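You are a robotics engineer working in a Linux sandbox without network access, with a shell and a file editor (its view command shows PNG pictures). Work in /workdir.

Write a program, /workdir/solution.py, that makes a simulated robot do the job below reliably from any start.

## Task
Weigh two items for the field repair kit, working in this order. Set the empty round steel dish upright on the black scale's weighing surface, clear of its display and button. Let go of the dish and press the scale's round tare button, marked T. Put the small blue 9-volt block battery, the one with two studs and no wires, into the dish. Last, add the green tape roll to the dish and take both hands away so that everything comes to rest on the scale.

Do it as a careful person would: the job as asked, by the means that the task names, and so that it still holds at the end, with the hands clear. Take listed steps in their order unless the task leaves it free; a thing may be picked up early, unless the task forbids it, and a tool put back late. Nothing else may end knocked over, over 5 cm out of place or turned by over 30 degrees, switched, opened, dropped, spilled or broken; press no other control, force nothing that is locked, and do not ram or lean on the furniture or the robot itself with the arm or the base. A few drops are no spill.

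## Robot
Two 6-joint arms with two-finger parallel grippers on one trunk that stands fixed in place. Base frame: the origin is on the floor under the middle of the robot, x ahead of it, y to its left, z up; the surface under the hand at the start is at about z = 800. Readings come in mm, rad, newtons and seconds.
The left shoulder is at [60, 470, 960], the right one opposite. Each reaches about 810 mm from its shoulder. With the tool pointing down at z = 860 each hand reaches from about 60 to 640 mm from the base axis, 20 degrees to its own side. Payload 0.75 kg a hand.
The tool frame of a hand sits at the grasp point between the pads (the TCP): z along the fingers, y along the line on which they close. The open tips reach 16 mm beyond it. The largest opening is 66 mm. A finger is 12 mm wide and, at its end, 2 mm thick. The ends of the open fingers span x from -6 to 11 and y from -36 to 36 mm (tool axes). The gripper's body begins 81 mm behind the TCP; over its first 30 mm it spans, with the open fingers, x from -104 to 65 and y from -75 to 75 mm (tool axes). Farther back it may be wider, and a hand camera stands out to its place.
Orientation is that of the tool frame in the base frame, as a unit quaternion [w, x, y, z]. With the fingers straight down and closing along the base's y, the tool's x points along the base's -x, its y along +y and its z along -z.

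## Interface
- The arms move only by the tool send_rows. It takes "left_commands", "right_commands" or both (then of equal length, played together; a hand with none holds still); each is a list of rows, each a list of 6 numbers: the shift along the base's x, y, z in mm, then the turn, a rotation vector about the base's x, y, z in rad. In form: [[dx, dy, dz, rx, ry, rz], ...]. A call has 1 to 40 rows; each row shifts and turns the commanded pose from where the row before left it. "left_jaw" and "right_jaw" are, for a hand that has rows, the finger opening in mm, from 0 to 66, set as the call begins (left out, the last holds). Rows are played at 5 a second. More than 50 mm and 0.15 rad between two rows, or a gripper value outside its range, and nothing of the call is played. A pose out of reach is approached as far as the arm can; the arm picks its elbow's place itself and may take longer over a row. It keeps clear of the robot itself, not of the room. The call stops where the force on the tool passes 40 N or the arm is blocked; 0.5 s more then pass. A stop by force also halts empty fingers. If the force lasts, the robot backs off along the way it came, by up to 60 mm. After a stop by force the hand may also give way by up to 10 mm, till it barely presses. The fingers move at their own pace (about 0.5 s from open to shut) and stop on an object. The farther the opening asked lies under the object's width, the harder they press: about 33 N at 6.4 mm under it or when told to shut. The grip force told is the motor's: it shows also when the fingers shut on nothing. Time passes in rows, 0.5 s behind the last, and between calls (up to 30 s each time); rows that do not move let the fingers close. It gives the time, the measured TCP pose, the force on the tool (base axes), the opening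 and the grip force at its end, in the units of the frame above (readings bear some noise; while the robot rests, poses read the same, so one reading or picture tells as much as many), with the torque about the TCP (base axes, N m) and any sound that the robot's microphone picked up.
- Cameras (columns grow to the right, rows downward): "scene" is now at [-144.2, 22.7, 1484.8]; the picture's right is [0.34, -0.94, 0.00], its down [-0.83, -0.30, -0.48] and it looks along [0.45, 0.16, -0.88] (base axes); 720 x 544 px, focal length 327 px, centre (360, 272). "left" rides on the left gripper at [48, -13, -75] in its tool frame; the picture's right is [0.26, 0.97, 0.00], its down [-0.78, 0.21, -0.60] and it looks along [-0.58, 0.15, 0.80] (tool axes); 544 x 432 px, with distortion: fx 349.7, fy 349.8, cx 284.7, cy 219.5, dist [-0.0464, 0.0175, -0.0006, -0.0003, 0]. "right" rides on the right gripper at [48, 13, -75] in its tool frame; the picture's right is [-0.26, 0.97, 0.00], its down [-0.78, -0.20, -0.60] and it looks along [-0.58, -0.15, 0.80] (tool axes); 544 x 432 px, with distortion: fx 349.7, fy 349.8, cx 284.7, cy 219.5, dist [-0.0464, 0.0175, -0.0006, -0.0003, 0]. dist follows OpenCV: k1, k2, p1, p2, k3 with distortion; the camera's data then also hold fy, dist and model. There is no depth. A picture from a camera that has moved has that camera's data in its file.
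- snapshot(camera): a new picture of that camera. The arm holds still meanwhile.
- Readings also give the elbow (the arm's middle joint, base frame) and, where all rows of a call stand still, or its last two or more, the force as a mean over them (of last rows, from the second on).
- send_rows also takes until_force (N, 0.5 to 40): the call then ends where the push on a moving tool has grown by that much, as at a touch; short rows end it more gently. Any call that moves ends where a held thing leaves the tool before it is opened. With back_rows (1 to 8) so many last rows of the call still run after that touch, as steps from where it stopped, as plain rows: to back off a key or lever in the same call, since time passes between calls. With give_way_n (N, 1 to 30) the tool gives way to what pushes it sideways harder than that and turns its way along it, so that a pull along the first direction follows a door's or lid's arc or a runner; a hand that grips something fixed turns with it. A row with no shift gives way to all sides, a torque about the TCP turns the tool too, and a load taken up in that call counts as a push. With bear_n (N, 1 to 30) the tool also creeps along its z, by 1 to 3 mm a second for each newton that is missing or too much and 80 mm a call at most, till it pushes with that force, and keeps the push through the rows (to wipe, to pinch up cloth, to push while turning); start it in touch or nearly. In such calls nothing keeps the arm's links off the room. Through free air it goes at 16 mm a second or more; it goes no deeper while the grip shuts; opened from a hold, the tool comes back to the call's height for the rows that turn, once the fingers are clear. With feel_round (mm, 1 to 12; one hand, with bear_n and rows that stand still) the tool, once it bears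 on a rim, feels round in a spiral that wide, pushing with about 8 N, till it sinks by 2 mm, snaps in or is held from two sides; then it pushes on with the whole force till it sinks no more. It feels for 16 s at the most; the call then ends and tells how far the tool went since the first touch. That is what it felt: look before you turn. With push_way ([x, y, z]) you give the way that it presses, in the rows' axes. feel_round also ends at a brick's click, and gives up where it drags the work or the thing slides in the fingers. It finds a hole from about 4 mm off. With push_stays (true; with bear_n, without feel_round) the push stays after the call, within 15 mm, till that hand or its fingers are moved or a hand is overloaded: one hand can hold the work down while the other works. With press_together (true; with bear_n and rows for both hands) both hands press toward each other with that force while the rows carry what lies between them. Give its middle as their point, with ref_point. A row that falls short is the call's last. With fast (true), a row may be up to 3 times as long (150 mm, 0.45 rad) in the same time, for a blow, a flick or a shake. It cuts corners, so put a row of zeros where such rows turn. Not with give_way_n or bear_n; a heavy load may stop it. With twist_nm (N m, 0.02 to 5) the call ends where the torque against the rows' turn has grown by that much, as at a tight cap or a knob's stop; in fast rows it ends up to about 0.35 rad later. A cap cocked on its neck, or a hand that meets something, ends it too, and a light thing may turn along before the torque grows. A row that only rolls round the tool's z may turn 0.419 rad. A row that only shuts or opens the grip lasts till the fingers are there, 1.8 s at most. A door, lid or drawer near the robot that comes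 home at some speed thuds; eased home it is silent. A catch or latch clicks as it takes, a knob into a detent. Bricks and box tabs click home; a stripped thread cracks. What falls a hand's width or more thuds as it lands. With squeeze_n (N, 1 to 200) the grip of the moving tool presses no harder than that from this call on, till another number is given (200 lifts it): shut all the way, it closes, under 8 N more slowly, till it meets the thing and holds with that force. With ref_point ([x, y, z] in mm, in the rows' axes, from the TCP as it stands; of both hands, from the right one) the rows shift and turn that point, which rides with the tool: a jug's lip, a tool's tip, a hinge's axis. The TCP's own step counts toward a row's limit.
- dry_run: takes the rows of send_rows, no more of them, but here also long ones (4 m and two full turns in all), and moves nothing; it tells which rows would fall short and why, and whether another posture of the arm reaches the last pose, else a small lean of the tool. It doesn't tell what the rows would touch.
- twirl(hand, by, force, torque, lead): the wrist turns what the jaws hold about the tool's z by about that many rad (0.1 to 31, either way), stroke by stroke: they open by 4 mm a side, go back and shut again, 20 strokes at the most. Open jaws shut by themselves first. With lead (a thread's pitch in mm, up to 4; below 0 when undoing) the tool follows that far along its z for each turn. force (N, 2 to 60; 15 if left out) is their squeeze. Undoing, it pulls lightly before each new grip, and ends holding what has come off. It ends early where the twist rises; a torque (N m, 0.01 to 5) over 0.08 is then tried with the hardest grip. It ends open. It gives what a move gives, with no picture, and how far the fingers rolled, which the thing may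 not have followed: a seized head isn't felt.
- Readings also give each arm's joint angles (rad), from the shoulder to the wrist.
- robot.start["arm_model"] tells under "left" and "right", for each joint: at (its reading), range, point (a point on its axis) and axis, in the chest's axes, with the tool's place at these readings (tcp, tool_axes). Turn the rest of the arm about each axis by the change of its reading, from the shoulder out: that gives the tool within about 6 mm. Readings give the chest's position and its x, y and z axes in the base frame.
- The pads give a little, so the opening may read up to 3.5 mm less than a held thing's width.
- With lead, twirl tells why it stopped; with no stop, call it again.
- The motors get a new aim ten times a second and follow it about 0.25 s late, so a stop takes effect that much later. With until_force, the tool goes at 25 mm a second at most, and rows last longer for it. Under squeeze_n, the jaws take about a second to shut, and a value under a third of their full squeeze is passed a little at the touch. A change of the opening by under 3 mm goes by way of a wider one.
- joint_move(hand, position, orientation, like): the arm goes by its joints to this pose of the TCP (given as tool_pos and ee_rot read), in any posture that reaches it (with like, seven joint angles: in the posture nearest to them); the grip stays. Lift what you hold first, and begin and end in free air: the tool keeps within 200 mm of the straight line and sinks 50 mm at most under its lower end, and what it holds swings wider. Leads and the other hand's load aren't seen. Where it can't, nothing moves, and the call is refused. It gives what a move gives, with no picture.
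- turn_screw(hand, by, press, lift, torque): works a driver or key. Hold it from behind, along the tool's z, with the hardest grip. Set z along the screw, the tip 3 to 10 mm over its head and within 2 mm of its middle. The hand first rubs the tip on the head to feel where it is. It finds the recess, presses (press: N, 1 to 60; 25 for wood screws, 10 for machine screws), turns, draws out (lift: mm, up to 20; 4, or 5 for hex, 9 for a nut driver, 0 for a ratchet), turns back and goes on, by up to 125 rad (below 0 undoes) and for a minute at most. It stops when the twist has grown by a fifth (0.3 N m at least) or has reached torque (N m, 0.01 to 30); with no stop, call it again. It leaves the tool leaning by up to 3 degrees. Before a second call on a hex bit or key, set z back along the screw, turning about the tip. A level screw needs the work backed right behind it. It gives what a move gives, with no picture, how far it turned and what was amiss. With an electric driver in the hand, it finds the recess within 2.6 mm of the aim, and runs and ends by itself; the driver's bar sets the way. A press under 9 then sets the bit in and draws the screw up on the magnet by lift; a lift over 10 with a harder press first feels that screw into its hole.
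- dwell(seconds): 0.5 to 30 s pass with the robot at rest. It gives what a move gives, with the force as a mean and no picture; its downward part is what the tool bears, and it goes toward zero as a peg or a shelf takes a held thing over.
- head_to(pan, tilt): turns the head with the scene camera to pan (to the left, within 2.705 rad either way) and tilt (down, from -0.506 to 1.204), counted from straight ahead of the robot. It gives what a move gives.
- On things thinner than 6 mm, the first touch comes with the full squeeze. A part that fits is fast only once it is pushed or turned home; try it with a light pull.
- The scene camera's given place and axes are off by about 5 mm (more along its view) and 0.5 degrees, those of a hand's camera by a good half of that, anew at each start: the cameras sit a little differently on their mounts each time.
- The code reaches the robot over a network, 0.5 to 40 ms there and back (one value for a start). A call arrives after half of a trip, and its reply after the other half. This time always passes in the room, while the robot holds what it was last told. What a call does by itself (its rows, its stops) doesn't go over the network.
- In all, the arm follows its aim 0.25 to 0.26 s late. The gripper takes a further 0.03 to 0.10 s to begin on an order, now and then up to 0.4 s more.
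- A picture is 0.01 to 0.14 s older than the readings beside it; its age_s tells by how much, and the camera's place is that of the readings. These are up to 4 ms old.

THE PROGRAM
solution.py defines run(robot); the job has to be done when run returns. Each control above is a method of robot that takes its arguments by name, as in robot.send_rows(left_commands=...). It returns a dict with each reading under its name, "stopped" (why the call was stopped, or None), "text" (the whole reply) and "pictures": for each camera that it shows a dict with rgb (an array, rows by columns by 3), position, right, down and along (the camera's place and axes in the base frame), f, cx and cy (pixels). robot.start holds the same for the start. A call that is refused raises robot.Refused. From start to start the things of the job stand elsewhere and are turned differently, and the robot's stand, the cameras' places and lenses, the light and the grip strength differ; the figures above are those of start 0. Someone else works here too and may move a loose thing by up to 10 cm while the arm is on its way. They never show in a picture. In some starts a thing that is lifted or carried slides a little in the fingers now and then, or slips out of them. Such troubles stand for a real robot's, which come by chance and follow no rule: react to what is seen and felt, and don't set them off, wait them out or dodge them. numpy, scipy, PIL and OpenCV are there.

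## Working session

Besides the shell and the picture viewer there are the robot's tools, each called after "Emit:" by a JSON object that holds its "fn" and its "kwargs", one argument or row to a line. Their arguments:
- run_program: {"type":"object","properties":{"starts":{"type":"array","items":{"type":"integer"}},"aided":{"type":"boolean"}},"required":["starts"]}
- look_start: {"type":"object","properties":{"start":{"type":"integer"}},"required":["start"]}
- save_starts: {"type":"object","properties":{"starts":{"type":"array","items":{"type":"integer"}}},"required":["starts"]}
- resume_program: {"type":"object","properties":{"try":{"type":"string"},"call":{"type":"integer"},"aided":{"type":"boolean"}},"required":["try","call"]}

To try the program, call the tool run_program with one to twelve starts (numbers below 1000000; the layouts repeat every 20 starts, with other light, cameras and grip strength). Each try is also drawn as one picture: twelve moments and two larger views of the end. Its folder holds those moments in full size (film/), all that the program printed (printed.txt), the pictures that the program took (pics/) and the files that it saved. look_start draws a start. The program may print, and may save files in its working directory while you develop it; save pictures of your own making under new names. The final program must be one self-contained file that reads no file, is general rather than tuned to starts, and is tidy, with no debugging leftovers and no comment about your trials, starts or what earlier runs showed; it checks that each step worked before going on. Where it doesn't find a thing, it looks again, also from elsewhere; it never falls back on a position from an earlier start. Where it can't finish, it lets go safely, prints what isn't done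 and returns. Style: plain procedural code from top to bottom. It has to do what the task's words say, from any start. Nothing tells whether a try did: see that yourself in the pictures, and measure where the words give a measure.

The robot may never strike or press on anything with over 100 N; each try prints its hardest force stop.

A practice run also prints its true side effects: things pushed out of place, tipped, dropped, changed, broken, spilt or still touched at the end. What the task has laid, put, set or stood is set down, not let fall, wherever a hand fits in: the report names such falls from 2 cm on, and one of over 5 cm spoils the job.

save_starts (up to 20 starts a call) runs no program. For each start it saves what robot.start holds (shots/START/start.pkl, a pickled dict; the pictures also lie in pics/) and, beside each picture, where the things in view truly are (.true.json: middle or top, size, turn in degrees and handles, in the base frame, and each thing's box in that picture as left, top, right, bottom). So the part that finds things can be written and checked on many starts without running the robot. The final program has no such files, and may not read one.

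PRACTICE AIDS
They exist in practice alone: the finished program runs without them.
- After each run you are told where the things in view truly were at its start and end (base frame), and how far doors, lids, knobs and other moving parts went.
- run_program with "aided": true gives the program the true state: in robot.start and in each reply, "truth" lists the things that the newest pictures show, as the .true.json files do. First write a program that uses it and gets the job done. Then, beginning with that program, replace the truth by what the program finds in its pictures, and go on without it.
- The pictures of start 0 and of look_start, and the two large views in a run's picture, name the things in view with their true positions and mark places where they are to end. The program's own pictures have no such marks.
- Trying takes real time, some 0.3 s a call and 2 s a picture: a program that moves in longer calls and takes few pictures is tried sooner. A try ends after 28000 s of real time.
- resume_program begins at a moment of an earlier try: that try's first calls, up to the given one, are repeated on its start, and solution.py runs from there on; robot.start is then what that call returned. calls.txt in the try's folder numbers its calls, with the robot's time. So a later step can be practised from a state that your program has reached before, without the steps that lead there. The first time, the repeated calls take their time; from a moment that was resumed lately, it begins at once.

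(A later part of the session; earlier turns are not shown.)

```bash
cd /workdir && cat dev/p6_look.py dev/p7_job.py
```

```text
# ---------------------------------------------------------------- measuring from the hands

def find_mount(arm, view, opening):
    """Tell from the open fingertips where a camera sits; `view` is given in its tool's frame."""
    origin, shifts = (np.zeros(3), np.eye(3)), grid(8, 1, range(-8, 9, 2))
    start = shifts[match(view, slopes(view, 2.5), trace_fingers(view, origin, opening), shifts).argmax()]
    tips = fit(view, lambda pose: trace_fingers(view, pose, opening), origin,
               (4, 4, 4, 1e-5, 1e-5, 1e-5), start, (6, 4, 3, 2))
    if tips.quality > max(arm.mount_quality, 0.75):
        arm.mount, arm.mount_quality = (view.pose[0] - tips.pose[0], view.pose[1]), tips.quality


def hand_view(job, hand):
    """A new picture from a hand's camera, without the fingers."""
    arm, opening, tool = job.arms[hand], jaw_width(job, hand), tool_pose(job, hand)
    view = make_view(job.robot.snapshot(camera=hand)["pictures"][hand])
    view.pose = chain(inverse(read_pose(job, hand)), view.pose)
    arm.mount = arm.mount or view.pose
    if arm.mount_quality < 0.9 and opening > OPEN - 3:
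        find_mount(arm, view, opening)
    view.pose = chain(tool, arm.mount)
    return hidden(view, [apply(tool, finger(side, opening).reshape(-1, 3)) for side in (-1, 1)])


def clear_view(job, view, kind):
    """The view without the things that stand in front of this one."""
    taller = [thing for thing in others(job, kind) if top_of(thing) > top_of(job.things[kind]) + 3]
    return hidden(view, [body(thing) for thing in taller if thing.kind != "dish" or not in_dish(job, kind)])


def measure(job, view, guesses, reach, spread):
    """Fit a thing to a hand's view, within reach of the guesses."""
    kind = guesses[0].kind
    step, windows = (2.5, (6, 4, 3, 2, 2)) if reach > 15 else (1.25, (8, 6, 4, 3, 3))
    shifts = grid(reach, step, np.unique(np.round([-spread[2], 0, spread[2]])))
    seen = sight(clear_view(job, view, kind), guesses, shifts, spread, windows=windows)
    if seen.shown < 0.15 or seen.quality < 0.36:
        raise Trouble(f"the {kind} is not where it was")
    return seen


def look(job, hand, kind, close=False):
    """Measure a resting thing. Its height and level, which are known, correct the arm's readings.

    The scale, and the dish on it, are landmarks: their place corrects the readings as well."""
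    arm, thing, view = job.arms[hand], job.things[kind], hand_view(job, hand)
    thing.measured = False
    if close:
        seen = measure(job, view, [thing], 10, CLOSE_SPREAD[kind])
    elif kind == "scale":
        guesses = [moved(thing, (thing.pose[0], yawed(yaw) @ thing.pose[1])) for yaw in (-0.08, 0, 0.08)]
        seen = measure(job, view, guesses, 40, SPREAD[kind])
    else:
        seen = measure(job, view, postures(job.things, kind, thing.pose[0]), 35, SPREAD[kind])
    rest, tool = (thing if kind == "scale" else seen.guess).pose, tool_pose(job, hand)
    if rest[1][2, 2] < 0.999:
        job.things[kind] = moved(seen, seen.pose, measured=True)
        return view
    twist = turn_of(rest[1] @ seen.pose[1].T) if kind == "scale" else np.cross(seen.pose[1][:, 2], rest[1][:, 2])
    place = tool[0] + turn(twist) @ (seen.pose[0] - tool[0])
    shift = rest[0] - place
    if kind != "scale" and not (kind == "dish" and on_pan(job, 30)):
        shift[:2] = 0
    arm.shift, arm.twist = arm.shift + shift, arm.twist + arm_plane(hand, tool).T @ twist
    job.things[kind] = moved(seen, (place + shift, turn(twist) @ seen.pose[1]), measured=kind != "scale")
    view.pose = chain(tool_pose(job, hand), arm.mount)
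    return view


def go_look(job, hand, kind, middle, axes):
    """Take a hand, turned about like this, to where a thing at `middle` shows whole and clear of the fingers."""
    place = middle - axes @ np.multiply(LOOKOUT[kind], [1, side_of(hand), 1])
    travel(job, hand, within_reach(job, hand, (place, axes), middle))


def view_scale(job, hand):
    """Look down along the scale with an empty hand, which sets that arm's readings right."""
    middle, axes = job.things["scale"].pose
    go_look(job, hand, "scale", middle, yawed(azimuth(axes[:, 0]) - 0.25 * side_of(hand)) @ DOWN)
    view = look(job, hand, "scale")
    job.checked = hand
    return view


def view_contents(job, view):
    """Measure the dish on the scale, and name the things that show in it."""
    dish, contents = job.things["dish"], []
    height = top_of(job.things["scale"]) + dish.half[2]
    seen = measure(job, view, [moved(dish, at_height((dish.pose[0], np.eye(3)), height))], 50, SPREAD["dish"])
    dish = job.things["dish"] = moved(dish, at_height((seen.pose[0], np.eye(3)), height))
    for kind in SEATS:
        if in_dish(job, kind):
            shifts = grid(55, 2.5)
            seen = sight(clear_view(job, view, kind), postures(job.things, kind, dish.pose[0]),
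                         shifts[apart(shifts, 0) < 56], SPREAD["battery"])
            if seen.score > 0.38:
                job.things[kind] = moved(seen, seen.pose)
                contents.append(kind)
    return contents


def holds(job, hand):
    """Whether the fingers come to rest as wide apart as the thing that they should hold."""
    width = job.arms[hand].grip.width
    if jaw_width(job, hand) >= width + 4:
        send(job, hand, STILL * 3)
    return max(width - 4, SHUT) < jaw_width(job, hand) < width + 4


def check_hold(job, hand):
    """See that a thing is still held, and how far it has slid down in the fingers."""
    arm = job.arms[hand]
    if not holds(job, hand):
        raise Trouble(f"the {arm.held} is not in the fingers")
    thing, view, shifts = job.things[arm.held], hand_view(job, hand), grid(3, 1.5, range(-21, 4, 3))
    slid = shifts[:, 2] < -4
    best = np.argmax(match(view, slopes(view, 2.5), trace(view, thing), shifts) * (1 - 0.15 * slid))
    if slid[best]:
        job.things[arm.held] = moved(thing, raised(thing.pose, shifts[best, 2]))
        arm.hold = chain(inverse(job.things[arm.held].pose), tool_pose(job, hand))
    return hidden(view, [body(job.things[arm.held])])


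def check_dish(job, view):
    """With a thing in the hand above the dish, see that the dish still stands there."""
    seen = sight(view, [job.things["dish"]], grid(12.5, 2.5, (-4, 0, 4)), SPREAD["dish"], windows=(6, 4, 3, 3))
    if seen.shown > 0.12 and seen.score + seen.quality < 0.7:
        raise Trouble("the dish is not where it was")


def bench_views(job):
    """Pictures of the bench, one by one: from the head with the hands parked, then from the hands."""
    for spot, (pan, tilt) in product(PARKING, HEAD_AIMS):
        for hand in HANDS:
            park(job, hand, spot)
            if job.arms[hand].mount_quality < 0.9:
                hand_view(job, hand)
        job.reading = job.robot.head_to(pan=pan, tilt=tilt)
        job.scene = make_view(job.robot.snapshot(camera="scene")["pictures"]["scene"])
        yield job.scene
    for hand, x, y in product(HANDS, (360, 520), (50, 250)):
        go_look(job, hand, "scale", np.array([x, y * side_of(hand), BENCH]), DOWN)
        yield hand_view(job, hand)


def survey(job):
    """Find all things. What a hand has measured holds while the thing shows at about that place.

    A thing that was put into the dish may be hidden there, unless it is in doubt."""
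    missing, job.checked = list(HALF), None
    for view in bench_views(job):
        for kind in list(missing):
            seen, known = search(view, job.things, kind), job.things.get(kind)
            if seen:
                if not (known and known.measured and apart(known.pose[0], seen.pose[0]) < 40):
                    job.things[kind] = moved(seen, seen.pose)
                missing.remove(kind)
            elif kind not in SEATS:
                break
        lost = [kind for kind in missing if kind in job.in_doubt or not in_dish(job, kind)]
        if not lost:
            return
    raise Trouble(f"the {lost[0]} is nowhere to be seen")


# ---------------------------------------------------------------- the steps

def feasible(way, kind):
    if way.cost == np.inf:
        raise Trouble(f"there is no way to grasp the {kind} and put it down")
    return way


def pick(job, kind, way):
    """Measure a thing from ever nearer till it stays put, take hold of it and lift it a little."""
    hand, arm = way.hand, job.arms[way.hand]
    go_look(job, hand, kind, job.things[kind].pose[0], way.tool[1])
    look(job, hand, kind)
    way = feasible(plan(job, [hand], kind, way.find_spots), kind)
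    hold = chain(inverse(job.things[kind].pose), way.tool)
    tops = [top_of(job.things[name]) for name in ([kind, "dish"] if in_dish(job, kind) else [kind])]
    hover = max(tops) + TIP + 14
    move(job, hand, at_height(way.tool, hover + 35), slack=10)
    set_jaw(job, hand, way.grip.before)
    for _ in range(5):
        before = job.things[kind].pose
        move(job, hand, at_height(chain(before, hold), hover), slack=4)
        look(job, hand, kind, close=True)
        if apart(job.things[kind].pose[0], before[0]) < max(3, 0.1 * HALF[kind][0]):
            break
    else:
        raise Trouble(f"the {kind} does not stay put")
    grasp = chain(job.things[kind].pose, hold)
    move(job, hand, at_height(grasp, hover - 5), slack=2.5, pace=10)
    if kind == "battery" and job.things[kind].half[2] < HALF[kind][2]:
        move(job, hand, raised(grasp, 12), slack=3, pace=10)
        touch_down(job, hand)
        send(job, hand, [[0.0, 0.0, 6.0, 0.0, 0.0, 0.0]])
    else:
        move(job, hand, raised(grasp, 6), slack=4, pace=10)
        move(job, hand, grasp, slack=2, pace=10)
    set_jaw(job, hand, 0)
    arm.grip, arm.origin = way.grip, job.things[kind].pose
    if not holds(job, hand):
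        set_jaw(job, hand, way.grip.before)
        raise Trouble(f"the fingers missed the {kind}")
    place, axes = tool_pose(job, hand)
    centring = axes[:, 1] * (axes[:, 1] @ (grasp[0] - place))
    arm.held, arm.hold = kind, chain(inverse(arm.origin), (place + centring, axes))
    job.unsettled.add(kind)
    move(job, hand, raised((place, grasp[1]), CLEARANCE), pace=8)


def clear_height(job, hand, path):
    """The least height of the tool at which the hand and its load clear all things along a path."""
    arm, thing = job.arms[hand], job.things[job.arms[hand].held]
    points = np.vstack([apply(inverse(arm.hold), np.vstack(faces(thing))), gripper(hand, jaw_width(job, hand))])
    cloud = swept((path[0] * [1, 1, 0], path[1]), points).reshape(-1, 3)
    clearance = CLEARANCE + 0.13 * thing.half[0]
    height = BENCH + clearance - cloud[:, 2].min()
    while room(cloud + height * UP, others(job, thing.kind)) < clearance:
        height += 2
    return height


def carry(job, hand, spot):
    """Bring a held thing to above a spot, just high enough to clear what lies on the way."""
    places, axes = route(job, hand, chain(spot, job.arms[hand].hold), 24)
    height = places[0, 2]
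    for leg in [slice(0, 13), slice(12, 25)] if apart(places[0], places[-1]) > 260 else [slice(0, 25)]:
        path = places[leg], axes[leg]
        rise(job, hand, clear_height(job, hand, path), slack=5)
        check_hold(job, hand)
        height = max(height, clear_height(job, hand, path))
        rise(job, hand, height, slack=5)
        move(job, hand, at_height((path[0][-1], path[1][-1]), height), slack=5)


def let_go(job, hand):
    """Open the fingers round a thing that rests, and take the hand up."""
    arm = job.arms[hand]
    if holds(job, hand):
        job.unsettled.discard(arm.held)
    arm.held = None
    set_jaw(job, hand, arm.grip.after)
    rise(job, hand, TRAVEL)


def put(job, hand, spot):
    """Carry a held thing to a spot and set it down there. One that has slid in the fingers touches early."""
    arm = job.arms[hand]
    carry(job, hand, spot)
    view = check_hold(job, hand)
    if in_dish(job, arm.held):
        check_dish(job, view)
    goal = chain(spot, arm.hold)
    move(job, hand, at_height(goal, tool_pose(job, hand)[0][2]), slack=2.5)
    move(job, hand, raised(goal, 10), slack=3.5, pace=8, touch=10)
    touch_down(job, hand)
    if in_dish(job, arm.held) and tool_pose(job, hand)[0][2] > goal[0][2] + 22:
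        raise Trouble(f"the {arm.held} has not reached the dish's floor")
    let_go(job, hand)


def bring(job, kind):
    """Take a thing to its place, or to a place on the way from which the other hand goes on."""
    way = feasible(choose_way(job, kind), kind)
    hand, arm = way.hand, job.arms[way.hand]
    if job.checked != hand:
        view_scale(job, hand)
    pick(job, kind, way)
    job.in_doubt.discard(kind)
    if kind == "dish" and not in_dish(job, "battery"):
        job.presses, job.tared = 0, False
    cost, spot = cheapest(job, hand, kind, arm.hold, arm.grip.after, way.find_spots(job, kind))
    if cost == np.inf:
        raise Trouble(f"there is no room for the {kind}")
    put(job, hand, spot)


def pointing_at(hand, point):
    """The pose with the shut fingertips at this point."""
    axes = tool_at(hand, point)[1]
    return point - axes @ [2.7, 0, TIP], axes


def lay_flat(job):
    """Tip the tape roll, when it has come to stand on its edge, over to the side with more room."""
    hand = nearest_hand(job.things["tape"].pose[0])
    view_scale(job, hand)
    go_look(job, hand, "tape", *tool_at(hand, job.things["tape"].pose[0]))
    look(job, hand, "tape")
    if on_edge(job.things["tape"]):
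        middle, axes = job.things["tape"].pose
        landing = middle + circle(32, -20)
        way = max(axes[:, 2], -axes[:, 2], key=lambda way: room(landing + 45 * way, others(job, "tape")))
        behind, beyond = (pointing_at(hand, middle + 20 * UP + step * way) for step in (-35, 20))
        set_jaw(job, hand, 0)
        move(job, hand, raised(behind, 40))
        move(job, hand, behind, slack=4, pace=10)
        move(job, hand, beyond, pace=8)


def press_tare(job):
    """Press the button with the shut fingertips, a little harder each time."""
    hand = job.checked
    touch = pointing_at(hand, apply(job.things["scale"].pose, BUTTON))
    move(job, hand, raised(touch, 90), slack=10)
    move(job, hand, raised(touch, 45), slack=4)
    look(job, hand, "scale", close=True)
    set_jaw(job, hand, 0)
    move(job, hand, raised(touch, 10), slack=2, pace=8)
    send(job, hand, [[0.0, 0.0, -2.5, 0.0, 0.0, 0.0]] * 10, until_force=min(8 + 4 * job.presses, 20))
    job.presses += 1


def needs_resetting(job, kind):
    """Whether a thing at its place should be set down anew, as it fell there or leaves the tape no room."""
    in_the_way = kind == "battery" and not in_dish(job, "tape") and final_spots(job, "tape").costs.min() > 6
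    return (kind in job.unsettled or in_the_way) and job.tries[kind] < 6 and choose_way(job, kind).cost < np.inf


def next_step(job):
    """Look at how things stand, and name the first step that is not done, or None."""
    survey(job)
    if not on_pan(job, 70):
        return "dish"
    view = view_scale(job, nearest_hand(apply(job.things["scale"].pose, BUTTON)))
    contents = view_contents(job, view)
    if not on_pan(job, 18 if job.presses else 4 + job.tries["dish"]) or needs_resetting(job, "dish"):
        return "dish"
    zero = digit_count(view, job.things["scale"]) == 1
    job.tared = job.tared or (job.presses > 0 and zero)
    if not job.tared:
        return "tare"
    for kind, sure in (("battery", not zero), ("tape", "tape" in contents)):
        if in_dish(job, kind) and not sure:
            job.in_doubt.add(kind)
            raise Trouble(f"the {kind} does not seem to be in the dish")
        if not in_dish(job, kind) or needs_resetting(job, kind):
            return kind
    return None


def recover(job):
    """After trouble, put back a thing that is still held, or else set it down where it is."""
    for hand, arm in job.arms.items():
        if not arm.held:
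            continue
        try:
            send(job, hand, STILL * 3)
            if jaw_width(job, hand) > SHUT:
                put(job, hand, arm.origin)
        except Trouble as trouble:
            print(f"While putting the {arm.held} back: {trouble}")
        if arm.held and jaw_width(job, hand) > SHUT:
            touch_down(job, hand)
            let_go(job, hand)
        arm.held = None


def run(robot):
    arms = {hand: SimpleNamespace(shift=np.zeros(3), twist=np.zeros(3), mount=None, mount_quality=0.0,
                                  held=None, hold=None, grip=None, origin=None) for hand in HANDS}
    job = SimpleNamespace(robot=robot, reading=robot.start, arms=arms, things={}, scene=None, checked=None,
                          presses=0, tared=False, unsettled=set(), in_doubt=set(), tries=dict.fromkeys(STEPS, 0))
    step = "dish"
    while step and job.tries[step] < 10:
        try:
            recover(job)
            step = next_step(job)
            if step == "tare":
                press_tare(job)
            elif step == "tape" and on_edge(job.things["tape"]):
                lay_flat(job)
            elif step:
                bring(job, step)
        except Trouble as trouble:
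            print(f"Trying again, as {trouble}.")
        if step:
            job.tries[step] += 1
    try:
        recover(job)
        for hand in HANDS:
            park(job, hand)
    except Trouble as trouble:
        print(f"The hands are not clear, as {trouble}.")
    if step:
        print("Not done:", "; ".join(list(STEPS.values())[list(STEPS).index(step):]))
```

```bash
cd /workdir && sed -n 135,200p runs/039_start411/debug.txt | cut -c1-220; echo ------; sed -n 290,350p runs/039_start16/debug.txt | cut -c1-220
```

```text
CHECK_HOLD left
HOLD battery #87 slide 0 true 2 tilt 1 stay 0.62 slid 0.30
  #88 t134.1 l n12 d[   3.2 -184.5    2.5] got[   7.2 -183.1    9.7] p[370.7, 117.3, 868.3] F[-10.2, 12.1, -0.1] w16.4 g33.2   
  #89 t134.8 l n1 d[-4.  -1.4 -7.2] got[-3.5 -1.9 -6.7] p[367.2, 115.4, 861.6] F[-10.1, 12.5, -0.1] w16.4 g32.8   
  #90 t136.2 l n4 d[ 0.   0.  59.4] got[-1.1 -0.1 42.7] p[366.1, 115.3, 904.3] F[-0.4, 1.6, -10.5] w16.4 g32.7   
  #91 t137.1 l n2 d[ 1.1  0.1 16.7] got[ 1.5 -1.1 19.3] p[367.6, 114.2, 923.6] F[5.5, -4.5, -6.3] w16.4 g33.2   
CHECK_HOLD left
HOLD battery #92 slide 0 true -2 tilt 0 stay 0.57 slid 0.31
  #93 t140.3 l n12 d[   2.3 -182.9   -2.6] got[   3.4 -183.     8.4] p[371.0, -68.8, 932.0] F[-12.8, 21.2, -3.6] w16.4 g33.5   
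  #94 t141.1 l n1 d[ -1.1   0.1 -11. ] got[ -1.6   0.4 -10.6] p[369.4, -68.4, 921.4] F[-12.7, 21.7, -4.4] w16.4 g33.2   
CHECK_HOLD left
HOLD battery #95 slide 0 true -4 tilt 1 stay 0.61 slid 0.40
CHECK_DISH .
SEE 13 #95 left dish p[399.8 -97.  839.3] d[6.3 1.8 0.8] r[0.8 0.5 0. ] half[75. 75. 21.] s0.58 q1.00 v0.29 true [395.0, -102.0, 839.0] tilt 0 err[4.8 5.  0.3]
  #96 t143.0 l n6 d[  0.5  -0.3 -46.1] got[  2.8  -4.1 -40.1] p[372.2, -72.5, 881.3] F[3.3, -5.6, 6.3] w16.4 g32.9   
  #97 t143.7 l n1 d[-2.3  3.8 -6. ] got[ -2.9   4.6 -10. ] p[369.3, -67.9, 871.3] F[7.2, -12.8, 6.2] w16.4 g32.7   
  #98 t144.4 l n1 d[ 0.6 -0.8  4. ] got[ 0.2 -0.1  0. ] p[369.5, -68.0, 871.3] F[-1.7, 1.2, 1.2] w16.4 g33.9   
  #99 t145.2 l n1 d[ 0.4 -0.7  4. ] got[ 0.  -0.1 -0.1] p[369.5, -68.1, 871.2] F[6.6, -10.8, 2.5] w16.4 g33.0   
  #100 t145.9 l n1 d[ 0.4 -0.6  4.1] got[ 0.1 -0.1  0. ] p[369.6, -68.2, 871.2] F[9.6, -16.0, 0.7] w16.4 g32.6   
  #101 t148.0 l n8 d[0. 0. 0.] got[ 1.8 -2.5 -0.4] p[371.4, -70.7, 870.8] F[10.5, -16.6, 7.8] w16.4 g32.8 {'bear_n': 3, 'push_way': [0, 0, -1]}  
  #102 t150.1 l n8 d[0. 0. 0.] got[ 0.2 -0.2  0. ] p[371.6, -70.9, 870.8] F[9.0, -14.6, 8.2] w16.4 g33.0 {'bear_n': 3, 'push_way': [0, 0, -1]}  
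LET_GO left
  #103 t152.3 l n4 d[0. 0. 0.] got[-0.1  0.2  0.3] p[371.5, -70.7, 871.1] F[-5.6, 8.6, -1.5] w31.2 g0.1 {'left_jaw': 31.2}  
  #104 t153.2 l n2 d[ 0.   0.  40.5] got[-4.2  6.7  7.8] p[367.3, -64.0, 878.9] F[-2.8, 4.0, -10.2] w31.2 g0.0   
PRINT Trying again, as the left arm is held up.
NEXT_STEP
SURVEY
  #105 t153.9 l n1 d[ 0.   0.  32.7] got[ 1.5 -3.3 34.6] p[368.8, -67.3, 913.5] F[-3.7, 3.6, -8.3] w31.2 g0.0   
  #106 t158.1 l n18 d[-70.9 620.1 113.1] got[-69.8 616.3 143.1] p[299.0, 549.0, 1056.6] F[-9.6, -3.7, -9.5] w31.2 g0.1   
  #107 t158.8 l n1 d[ -1.1   3.8 -30. ] got[  0.1   5.2 -22.3] p[299.1, 554.2, 1034.3] F[1.0, -0.9, 7.8] w31.2 g0.0   
  #108 t160.3 l n4 d[0. 0. 0.] got[-0.1  0.  -2.1] p[299.0, 554.2, 1032.2] F[1.2, 1.2, 7.0] w66.2 g0.1 {'left_jaw': 66.0}  
   scene sc[380 -97 808]s0.69 di[395 -99 839]e[0 3 0]s0.73 ba[375 -72 854]e[ 4  4 -2]s0.45 ta[467 387 809]e[ 2 -1  0]s0.84
VIEW_SCALE right
  #111 t168.6 r n13 d[-36.2 458.5  21.8] got[-33.3 456.7  23.3] p[262.1, -99.4, 1048.5] F[-7.4, -15.2, -8.0] w66.0 g0.2   
LOOK right scale
SEE 14 #112 right scale p[380.7 -96.8 808.9] d[0.5 0.6 0.4] r[0.1 0.  0.4] half[110.  85.   9.] s0.80 q1.00 v0.66 true [380.0, -100.0, 809.0] tilt 0 err[ 0.7  3.2 -0.1]
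   arm shift [-3.3  1.6  5.9] twist [ 2.2 -0.1 -3.7] mount [ 48.7  17.8 -75.9] 1.00
SEE 15 #112 right dish p[393.1 -99.3 844. ] d[-2.3 -0.6  5.5] r[ 0.3  0.5 -0. ] half[75. 75. 21.] s0.82 q0.93 v1.00 true [395.0, -102.0, 839.0] tilt 0 err[-1.9  2.7  5. ]
SEE 16 #112 right battery p[373.  -72.4 853.5] d[-20.1  26.9  -0. ] r[ 0.  -0.   0.7] half[13.1  8.6 22.5] s0.65 q0.74 v1.00 true [371.0, -76.0, 856.0] tilt 0 err[ 2.   3.6 -2.5]
GLYPHS 2
STEP tape t 168.6
BRING tape
CHOOSE_WAY tape
WAY tape left relay_spots c0.5 lean0 [302.  64. 810.]
VIEW_SCALE left
  #113 t175.0 r n13 d[  41.2 -462.2  -24.4] got[  35.9 -457.4  -25.7] p[298.0, -556.8, 1022.8] F[-10.9, 3.1, -4.6] w66.0 g0.0   
  #114 t179.1 l n18 d[ -59.4 -611.4    7. ] got[ -56.7 -610.9    2.5] p[241.6, -57.1, 1032.4] F[-10.1, 26.2, -11.9] w66.2 g0.0   
LOOK left scale
SEE 17 #115 left scale p[381.  -97.5 807.8] d[ 0.8 -0.2 -0.7] r[-0.4  0.8  0. ] half[110.  85.   9.] s0.79 q1.00 v0.72 true [380.0, -100.0, 809.0] tilt 0 err[ 1.   2.5 -1.2]
   arm shift [-1.7  5.7  2.5] twist [ 2.  -0.7  2.9] mount [ 44.6 -16.7 -72. ] 1.00
PICK tape .
  #116 t183.3 l n14 d[200.1 427.2 -95.4] got[193.5 427.5 -90.3] p[435.1, 370.4, 942.1] F[-11.1, 2.6, -0.7] w66.2 g0.1   
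LOOK left tape
SEE 18 #117 left tape p[464.6 396.5 809.1] d[-2.5  9.7 -0.4] r[ 0. -0.  0.] half[30.9 30.9  9.5] s0.89 q0.97 v1.00 true [465.0, 388.0, 809.0] tilt 0 err[-0.4  8.5  0.1]
   arm shift [-1.7  5.7  3. ] twist [ 1.9 -0.6  2.9] mount [ 44.6 -16.7 -72. ] 1.00
  #118 t185.6 l n2 d[ 27.5  -3.5 -59.5] got[ 25.   -1.8 -59.7] p[460.1, 368.6, 882.4] F[-15.6, 3.1, 0.3] w66.2 g0.1   
  #119 t187.1 l n4 d[0. 0. 0.] got[ 1.9  0.3 -1. ] p[462.0, 368.9, 881.4] F[-12.1, 2.3, 0.6] w35.8 g0.0 {'left_jaw': 36.0}  
  #120 t187.9 l n1 d[  0.6  -2.  -33.8] got[  5.9  -1.7 -28.3] p[467.9, 367.2, 853.1] F[4.4, -1.0, 5.7] w35.8 g0.2   
  #121 t188.6 l n1 d[-5.3 -0.3 -5.5] got[-3.8 -0.8 -6.2] p[464.1, 366.4, 846.9] F[3.3, -0.1, 6.7] w35.8 g0.1   
LOOK left tape
SEE 19 #122 left tape p[463.2 393.6 809.9] d[-1.3 -2.9  0.4] r[0.  0.1 0. ] half[30.9 30.9  9.5] s0.78 q0.95 v0.78 true [465.0, 388.0, 809.0] tilt 0 err[-1.8  5.6  0.9]
   arm shift [-1.7  5.7  2.5] twist [ 1.9 -0.7  2.9] mount [ 44.6 -16.7 -72. ] 1.00
LOOK left tape
SEE 20 #123 left tape p[463.9 393.7 810.6] d[0.7 0.1 1.1] r[0.  0.1 0. ] half[30.9 30.9  9.5] s0.76 q0.96 v0.78 true [465.0, 388.0, 809.0] tilt 0 err[-1.1  5.7  1.6]
   arm shift [-1.7  5.7  1.5] twist [ 1.9 -0.8  2.9] mount [ 44.6 -16.7 -72. ] 1.00
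  #124 t189.7 l n1 d[-2.  -2.2 -2.8] got[-1.9 -2.  -2.9] p[462.2, 364.4, 844.0] F[0.0, 0.5, 3.5] w35.8 g0.1   
------
   arm shift [ 4.9 11.3 -1.9] twist [-4.1  0.  -1.9] mount [ 45.9  11.7 -75.8] 1.00
  #180 t279.2 r n3 d[ 38.9  62.  -32.6] got[ 36.4  58.7 -41. ] p[356.4, 108.0, 879.1] F[-14.6, -25.6, -1.5] w65.8 g0.1   
  #181 t280.7 r n4 d[0. 0. 0.] got[ 2.7  0.9 -0.8] p[359.1, 108.9, 878.3] F[-14.4, -27.6, -1.3] w35.9 g0.1 {'right_jaw': 36.0}  
  #182 t281.6 r n1 d[ -0.2   2.4 -25.8] got[  1.6   3.9 -19.9] p[360.7, 112.8, 858.4] F[2.5, 5.0, 5.9] w35.9 g0.0   
  #183 t282.3 r n1 d[-1.8 -1.5 -5.9] got[-1.2 -1.2 -6. ] p[359.5, 111.6, 852.4] F[1.5, 0.2, 4.9] w35.9 g0.1   
LOOK right tape
SEE 28 #184 right tape p[383.6 116.8 811.5] d[-3.2  2.1  2. ] r[-0.2 -0.1 -0. ] half[30.9 30.9  9.5] s0.70 q0.95 v0.78 true [375.0, 110.0, 809.0] tilt 0 err[8.6 6.8 2.5]
   arm shift [ 4.9 11.3 -3.8] twist [-3.9 -0.1 -1.9] mount [ 45.9  11.7 -75.8] 1.00
  #185 t283.2 r n1 d[-3.9  1.9  2. ] got[-4.3 -0.5 -2.7] p[355.2, 111.1, 849.7] F[-12.7, -23.7, 1.1] w35.9 g0.2   
  #186 t284.0 r n1 d[0.4 2.4 4.7] got[0.  0.9 2.6] p[355.2, 112.0, 852.3] F[-13.3, -27.7, 0.3] w35.9 g0.1   
LOOK right tape
SEE 29 #187 right tape p[383.4 116.6 809.5] d[-0.1 -0.3 -0. ] r[-0.2 -0.1 -0. ] half[30.9 30.9  9.5] s0.73 q0.95 v0.77 true [375.0, 110.0, 809.0] tilt 0 err[8.4 6.6 0.5]
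   arm shift [ 4.9 11.3 -3.8] twist [-3.8 -0.2 -1.9] mount [ 45.9  11.7 -75.8] 1.00
  #188 t285.1 r n1 d[ 0.2  1.3 -2.9] got[-0.5  2.  -1.4] p[354.7, 114.0, 850.9] F[-13.2, -26.6, 0.0] w35.9 g0.0   
  #189 t286.0 r n2 d[  0.7  -0.7 -18.4] got[  0.6   2.3 -13.4] p[355.3, 116.3, 837.5] F[3.0, 6.4, 5.5] w35.9 g0.2   
  #190 t286.8 r n1 d[ 0.1 -3.  -5. ] got[-0.8 -2.9 -6.9] p[354.5, 113.4, 830.6] F[-8.8, -17.4, 2.2] w35.9 g0.1   
  #191 t287.6 r n1 d[ 0.9 -0.1 -4.1] got[-0.4 -0.9 -4.3] p[354.1, 112.5, 826.3] F[-7.8, -14.1, 4.7] w35.9 g0.0   
  #192 t289.1 r n4 d[0. 0. 0.] got[1.5 1.7 0. ] p[355.6, 114.2, 826.3] F[3.4, 7.5, 6.4] w13.9 g33.0 {'right_jaw': 0.0}  
  #193 t290.4 r n4 d[ 0.  0. 25.] got[-3.6 -6.5  1.7] p[352.0, 107.7, 828.0] F[-5.8, -9.4, -5.5] w13.9 g33.1   
  #194 t291.8 r n4 d[ 3.6  6.5 23.3] got[ 4.5  7.2 19. ] p[356.5, 114.9, 847.0] F[-5.5, -8.5, -6.2] w13.9 g33.5   
PUT right .
CARRY right .
  #195 t293.6 r n6 d[ 0.   0.  84.9] got[ 2.6  3.8 74.9] p[359.1, 118.7, 921.9] F[-0.5, -0.9, -7.6] w13.9 g32.8   
  #196 t294.6 r n1 d[-2.6 -3.8 10. ] got[-1.  -2.2 14.9] p[358.1, 116.5, 936.8] F[14.4, 29.0, 1.4] w13.9 g33.9   
  #197 t295.2 r n1 d[-1.6 -1.6 -4.9] got[-0.7 -0.4  1. ] p[357.4, 116.1, 937.8] F[-10.1, -19.7, -6.0] w13.9 g32.9  stopped in row 1 (right hand): the force on the tool passed its limit at 40 N (the readings are from afte
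PRINT Trying again, as stopped in row 1 (right hand): the force on the tool passed its limit at 40 N (the readings are from after the stop); the commanded pose is now the measured one.
  #198 t296.4 r n3 d[0. 0. 0.] got[0.  0.2 0.3] p[357.4, 116.3, 938.1] F[-9.3, -17.5, -4.8] w13.9 g33.6   
PUT right .
CARRY right .
CHECK_HOLD right
HOLD tape #199 slide 0 true -0 tilt 2 stay 0.46 slid 0.30
CHECK_HOLD right
HOLD tape #200 slide 0 true -0 tilt 2 stay 0.46 slid 0.30
  #201 t297.4 r n1 d[-1.6 -2.2  0. ] got[-0.9 -1.3 -1.5] p[356.5, 115.0, 936.6] F[-1.8, -3.0, -1.2] w13.9 g33.2   
  #202 t300.6 r n13 d[  -0.7   -0.9 -100.3] got[  0.1  -2.4 -84.9] p[356.6, 112.6, 851.7] F[3.1, 6.2, 6.0] w13.8 g33.1   
  #203 t301.7 r n2 d[ -0.8   1.5 -15.4] got[ -0.7   1.  -15.9] p[355.9, 113.6, 835.8] F[1.0, 1.2, 4.5] w13.8 g33.1   
  #204 t303.9 r n8 d[0. 0. 0.] got[ 0.5  2.2 -9. ] p[356.4, 115.8, 826.8] F[-1.0, -2.7, 8.3] w13.8 g33.1 {'bear_n': 3, 'push_way': [0, 0, -1]}  
  #205 t306.0 r n8 d[0. 0. 0.] got[-0.1  0.  -0.1] p[356.3, 115.8, 826.7] F[-0.6, -3.7, 7.6] w13.8 g33.0 {'bear_n': 3, 'push_way': [0, 0, -1]}  
LET_GO right
  #206 t307.5 r n4 d[0. 0. 0.] got[ 0.1 -0.8 -3.1] p[356.4, 115.0, 823.6] F[-1.3, -2.9, 6.7] w28.1 g0.3 {'right_jaw': 28.0}  
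  #207 t308.7 r n3 d[ 0.   0.  95.2] got[-2.7 -3.1 57. ] p[353.7, 111.9, 880.6] F[-1.5, -1.9, -8.2] w28.0 g0.2   
  #208 t309.6 r n2 d[ 2.7  3.1 38.2] got[ 2.8  3.1 37. ] p[356.5, 115.0, 917.6] F[0.9, -0.8, -7.5] w28.0 g0.0   
NEXT_STEP
SURVEY
  #209 t314.2 r n20 d[ -61.4 -686.3  116.2] got[ -63.6 -679.7  155. ] p[292.9, -564.7, 1072.6] F[-9.0, 4.3, -8.4] w28.0 g0.1   
  #210 t315.1 r n2 d[  2.2  -6.6 -38.8] got[  5.5  -7.4 -31.9] p[298.4, -572.1, 1040.7] F[1.2, 0.4, 6.7] w28.0 g0.2   
  #211 t316.6 r n4 d[0. 0. 0.] got[-0.2  0.  -1.4] p[298.2, -572.1, 1039.3] F[-0.4, 1.3, 4.7] w65.9 g0.0 {'right_jaw': 66.0}  
   scene sc[433 -44 809]s0.68 di[453 -35 839]e[ 4 11  0]s0.75 ba[436  -1 854]e[ 8  7 -2]s0.52 ta[376 116 809]e[4 8 0]s0.86
VIEW_SCALE right
  #214 t325.8 r n15 d[  6.  516.1  18.2] got[  6.2 511.1   9.4] p[304.3, -61.0, 1048.5] F[-11.9, -18.2, -9.5] w65.9 g0.1   
  #215 t326.5 r n1 d[-0.2  5.   8.8] got[-0.5  6.3  8.8] p[303.8, -54.7, 1057.3] F[-13.7, -20.8, -11.1] w65.9 g0.0   
LOOK right scale
SEE 30 #216 right scale p[432.1 -42.3 802.6] d[-0.5  1.9 -5.9] r[ 0.8 -0.3  0.1] half[110.  85.   9.] s0.81 q1.00 v0.71 true [430.0, -50.0, 809.0] tilt 0 err[ 2.1  7.7 -6.4]
   arm shift [ 6.8 13.3  2.7] twist [-3.9  0.7 -2.1] mount [ 45.9  11.7 -75.8] 1.00
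SEE 31 #216 right dish p[450.2 -40.1 841.5] d[-3.  -5.1  3. ] r[-0.9  0.5  0. ] half[75. 75. 21.] s0.88 q0.98 v1.00 true [449.0, -46.0, 839.0] tilt 0 err[1.2 5.9 2.5]
SEE 32 #216 right battery p[433.   -0.4 853.5] d[-17.2  39.7  -0. ] r[ 0.  -0.  -2.7] half[13.1  8.6 22.5] s0.56 q0.76 v1.00 true [428.0, -8.0, 856.0] tilt 0 err[ 5.   7.6 -2.5]
GLYPHS 2
STEP tape t 326.5
BRING tape
CHOOSE_WAY tape
WAY tape right final_spots c5.2 lean24 [470. -52. 841.]
```

```bash
cd /workdir && cat dev/p1_shapes.py; cat dev/build.sh; cat dev/debug.py
```

```text
"""Weigh a block battery and a tape roll in a steel dish on a tared scale.

The scene camera finds the things, and the hand cameras measure them from close by, by fitting
their known outlines. Each such look also tells how far that hand is from where its motors say.
Lengths are in mm and angles in rad. A pose is a pair (position, rotation matrix).
"""
from itertools import islice, product
from types import SimpleNamespace

import cv2
import numpy as np
from scipy.ndimage import map_coordinates
from scipy.spatial.transform import Rotation

BENCH = 800.0
UP = np.array([0.0, 0.0, 1.0])

# The arms: how far the wrist lies behind the TCP and reaches, the fingertips' lead, and the openings.
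HANDS = ("left", "right")
SHOULDER = {"left": np.array([60.0, 470.0, 960.0]), "right": np.array([60.0, -470.0, 960.0])}
DOWN = np.diag([-1.0, 1.0, -1.0])
WRIST, REACH = 200.0, 580.0
TIP, OPEN, SHUT = 17.6, 66.0, 1.2
STILL = [[0.0] * 6]

# The height of an empty hand's travel, the room left under a load, and where the left hand waits.
TRAVEL, CLEARANCE = 915.0, 25.0
PARKING = np.array([[300.0, 560.0, 1030.0], [430.0, 330.0, 1080.0]])

# Half sizes, and places in a thing's own frame, which sits at its middle.
HALF = {"scale": (110.0, 85.0, 9.0), "dish": (75.0, 75.0, 21.0),
        "battery": (13.1, 8.6, 22.5), "tape": (30.9, 30.9, 9.5)}
PAN, BUTTON = np.array([18.0, 0.0, 9.0]), np.array([-86.0, -55.0, 12.0])
DISPLAY, DISPLAY_HALF = np.array([-86.0, 0.0, 9.5]), (12.5, 31.0)
DISH_FOOT, DISH_FLOOR = 66.0, 13.5
DISH_WALL = (66.0, 72.5), (-7.5, 21.0)
DISH_PINCH, DISH_FLARE = np.array([0.0, -66.2, 0.0]), 0.31
TAPE_HOLE, TAPE_CORE = 17.0, 20.6

# How far from the dish's middle the two items may be set, so that both have room.
SEATS = {"battery": (38,), "tape": (14, 23)}

# Where a thing shows best in the left tool's frame, and how far a fit may shift and turn it.
LOOKOUT = {"scale": (-120, 30, 245), "dish": (-65, 20, 180), "battery": (-25, 15, 130), "tape": (-25, 15, 130)}
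SPREAD = {"scale": (20, 20, 8, 0.04, 0.04, 0.1), "dish": (20, 20, 3, 0.015, 0.015, 1e-5),
          "battery": (20, 20, 0.01, 1e-5, 1e-5, 0.1), "tape": (20, 20, 2, 0.004, 0.004, 1e-5)}
CLOSE_SPREAD = {**SPREAD, "scale": (20, 20, 3, 0.01, 0.01, 0.015), "dish": (20, 20, 0.01, 1e-5, 1e-5, 1e-5)}

HEAD_AIMS = ((0.2, 0.95), (0.65, 0.9), (-0.3, 0.9))
GREY, GREEN_HUE, BLUE_HUE, RED_HUE = range(4)

STEPS = {"dish": "set the dish on the scale", "tare": "tare the scale",
         "battery": "put the battery into the dish", "tape": "add the tape roll"}


class Trouble(Exception):
    """A step did not go as it should."""


# ---------------------------------------------------------------- geometry

def turn(vector):
    return Rotation.from_rotvec(vector).as_matrix()


def turn_of(matrix):
    return Rotation.from_matrix(matrix).as_rotvec()


def unit(vector):
    return vector / (np.linalg.norm(vector, axis=-1, keepdims=True) + 1e-12)


def apart(one, other):
    """The level distance between places."""
    return np.linalg.norm((one - other)[..., :2], axis=-1)


def yawed(angle):
    return turn(np.multiply.outer(angle, UP))


def wrap(angle):
    return (angle + np.pi) % (2 * np.pi) - np.pi


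def azimuth(vector):
    return np.arctan2(vector[..., 1], vector[..., 0])


def chain(outer, inner):
    return outer[0] + outer[1] @ inner[0], outer[1] @ inner[1]


def inverse(pose):
    return -pose[1].T @ pose[0], pose[1].T


def apply(pose, points):
    return points @ pose[1].T + pose[0]


def raised(pose, height):
    return pose[0] + height * UP, pose[1]


def circle(radius, z):
    angles = np.linspace(0, 2 * np.pi, 72, endpoint=False)
    return np.c_[radius * np.cos(angles), radius * np.sin(angles), np.full(72, z)]


def rectangle(half, corner, z):
    points = circle(corner, z)
    points[:, :2] += np.where(points[:, :2] >= 0, 1, -1) * (np.array(half[:2]) - corner)
    return points


def new_thing(kind, pose, half=None, measured=False):
    """A thing at a pose; `measured` tells that a hand's camera has seen it rest like this."""
    half = np.array(HALF[kind] if half is None else half)
    return SimpleNamespace(kind=kind, pose=pose, half=half, measured=measured)


def moved(thing, pose, measured=False):
    return new_thing(thing.kind, pose, thing.half, measured)


def top_of(thing):
    return thing.pose[0][2] + np.abs(thing.pose[1][2]) @ thing.half


def on_edge(thing):
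    return thing.pose[1][2, 2] < 0.5


def faces(thing):
    """The edges of a thing's top and bottom faces, in its own frame."""
    half = thing.half
    if thing.kind == "dish":
        return circle(half[0], half[2] - 1), circle(DISH_FOOT, 2 - half[2])
    if thing.kind == "tape":
        return circle(half[0], half[2]), circle(half[0], -half[2])
    corner = 20.0 if thing.kind == "scale" else 2.5
    return rectangle(half, corner, half[2]), rectangle(half, corner, -half[2])


def body(thing):
    return apply(thing.pose, np.vstack(faces(thing)))


def finger(side, opening, back=(0, 8, 16, 26, 36, 48, 70)):
    """Points on a finger in the tool frame: its four edges, at these distances back from the tip."""
    back = np.array(back, float)
    spans = (-2.15 - 0.36 * back, 7.5 + 0.2 * back + 0.4 * np.maximum(back - 36, 0))
    depths = (0.1 * back, 2.7 + 0.433 * np.minimum(back, 52))
    return np.array([np.c_[x, side * (opening / 2 + y), TIP - back] for x, y in product(spans, depths)])


#!/bin/sh
cd /workdir
cat dev/p[0-9]_*.py > solution.py
[ "$1" = debug ] && cat dev/debug.py >> solution.py
python3 -m pyflakes solution.py 2>/dev/null; python3 -c "import solution" && wc -l solution.py


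# ================= development hooks
import pickle, traceback, time as _time
np.set_printoptions(suppress=True, precision=1, linewidth=200)
_D = SimpleNamespace(n=0, log=[], rgb=None, truth=None, calls=0, job=None, last=None)
_NAMES = {'scale': 'parts scale', 'dish': 'parts dish', 'battery': 'block battery', 'tape': 'insulating tape'}
import builtins as _b
_F = open('debug.txt', 'w') if __name__ != 'solution' else None
def _p(*a): _b.print(*a, file=_F, flush=True)
def print(*a): _b.print(*a); _p('PRINT', *a)
class _Robot:
    def __init__(s, r): s.r = r; s.start = r.start; s.Refused = r.Refused
    def __getattr__(s, name):
        f = getattr(s.r, name)
        def g(**kw):
            out = f(**kw); _D.calls += 1
            if 'truth' in out: _D.truth = {t['name']: t for t in out['truth']}
            if name == 'snapshot': _D.rgb = out['pictures'][kw['camera']]['rgb']; _D.cam = kw['camera']; _D.piccall = _D.calls
            elif name == 'send_rows':
                h = 'left' if 'left_commands' in kw else 'right'; rows = np.array(kw[h + '_commands'])
                ex = {k: v for k, v in kw.items() if 'commands' not in k}
                prev = _D.last or s.start
                _p(f"  #{_D.calls} t{out['time_s']:.1f} {h[0]} n{len(rows)} d{rows[:, :3].sum(0)} got{np.subtract(out[h + '_tool_pos'], prev[h + '_tool_pos'])} p{out[h + '_tool_pos']} F{out[h + '_force']} w{out[h + '_gripper_width']} g{out[h + '_grip_force']} {ex or ''} {out['stopped'] or ''}", [l for l in out['text'].split('\n') if 'sound' in l.lower() or 'heard' in l.lower()] or '')
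            if name != 'snapshot': _D.last = out
            _D.log.append((_D.calls, name, kw, {k: v for k, v in out.items() if k != 'pictures'}))
            return out
        return g
_sight = sight
def sight(view, guesses, shifts, spread, *a, **k):
    seen = _sight(view, guesses, shifts, spread, *a, **k)
    if view.free.shape[1] < 700:
        _D.n += 1; tr = ''
        t = (_D.truth or {}).get(_NAMES[seen.kind])
        if t: tr = f" true {t['centre']} tilt {t['tilt']} err{seen.pose[0] - t['centre']}"
        _p(f"SEE {_D.n} #{_D.piccall} {_D.cam} {seen.kind} p{seen.pose[0]} d{seen.pose[0] - seen.guess.pose[0]} r{np.degrees(turn_of(seen.pose[1] @ seen.guess.pose[1].T))} half{seen.half} s{seen.score:.2f} q{seen.quality:.2f} v{seen.shown:.2f}{tr}")
        im = _D.rgb.copy(); im[..., 2] = np.where(view.free > 0, im[..., 2], im[..., 2] // 2 + 50)
        for th, col in ((seen.guess, (255, 255, 0)), (seen, (255, 0, 0))):
            for u in project(view, trace(view, th).points):
                if abs(u).max() < 2000: cv2.circle(im, tuple(np.round(u).astype(int).tolist()), 1, col, -1)
        cv2.imwrite(f'see{_D.n:03d}_{seen.kind}.jpg', im[..., ::-1])
        _D.log.append((_D.piccall, 'sight', dict(cam=_D.cam, pose=view.pose, free=np.packbits(view.free), guesses=[vars(g) for g in guesses], shifts=shifts, spread=spread, a=a, k=k, n=_D.n), dict(pose=seen.pose, half=seen.half, truth=t)))
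    return seen
def _announce(name):
    f = globals()[name]
    def g(job, *a, **k):
        _D.job = job
        _p(f'{name.upper()}', *[x if isinstance(x, (str, list, int, float)) else '.' for x in a])
        out = f(job, *a, **k)
        if name == 'look':
            arm = job.arms[a[0]]; _p('   arm shift', arm.shift, 'twist', np.degrees(arm.twist), 'mount', arm.mount[0], '%.2f' % arm.mount_quality)
        if name == 'survey':
            tr = lambda k: (_D.truth or {}).get(_NAMES[k])
            _p('   scene', *[f"{k[:2]}{t.pose[0].round().astype(int)}" + (f"e{(t.pose[0] - tr(k)['centre']).round().astype(int)}" if tr(k) else '') + ('' if t.half[2] == HALF[k][2] else 'lying') + f"s{_D.sc.get(k, 0):.2f}" for k, t in job.things.items()])
        if name == 'next_step': _p('STEP', out, 't', job.reading['time_s'])
        if name == 'choose_way' and out.cost < np.inf: _p('WAY', a[0], out.hand, out.find_spots.__name__, f'c{out.cost:.1f} lean{np.degrees(np.linalg.norm(attitude(out.hand, out.tool)[0])):.0f}', out.spot[0].round())
        if name == 'let_go':
            t = (_D.truth or {})
        return out
    globals()[name] = g
for _n in ('survey', 'pick', 'put', 'carry', 'press_tare', 'view_scale', 'look', 'check_hold', 'check_dish', 'bring', 'next_step', 'choose_way', 'let_go', 'lay_flat'):
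    if _n in globals(): _announce(_n)
_D.sc = {}
_ch = check_hold
_m = match
def match(view, gradients, outline, shifts):
    out = _m(view, gradients, outline, shifts); _D.m = (out, shifts); return out
def check_hold(job, hand):
    k = job.arms[hand].held; z = job.things[k].pose[0][2]; out = _ch(job, hand); t = (_D.truth or {}).get(_NAMES[k])
    _p(f"HOLD {k} #{_D.piccall} slide {job.things[k].pose[0][2] - z:.0f} true {t['centre'][2] - z if t else np.nan:.0f} tilt {t['tilt'] if t else ''} stay {_D.m[0][_D.m[1][:, 2] > -4].max():.2f} slid {_D.m[0][_D.m[1][:, 2] < -4].max():.2f}"); return out
_search = search
def search(view, things, kind):
    out = _search(view, things, kind); _D.sc[kind] = out.score if out else -1
    return out
_gc = digit_count
def digit_count(view, scale):
    out = _gc(view, scale); _p('GLYPHS', out); return out
_run = run
def run(robot):
    t0 = _time.process_time()
    if 'truth' in robot.start: _D.truth = {t['name']: t for t in robot.start['truth']}
    try: _run(_Robot(robot))
    except Exception: print(traceback.format_exc())
    pickle.dump(_D.log, open('log.pkl', 'wb'))
    print(f'END calls {_D.calls} cpu {_time.process_time() - t0:.0f}')
```

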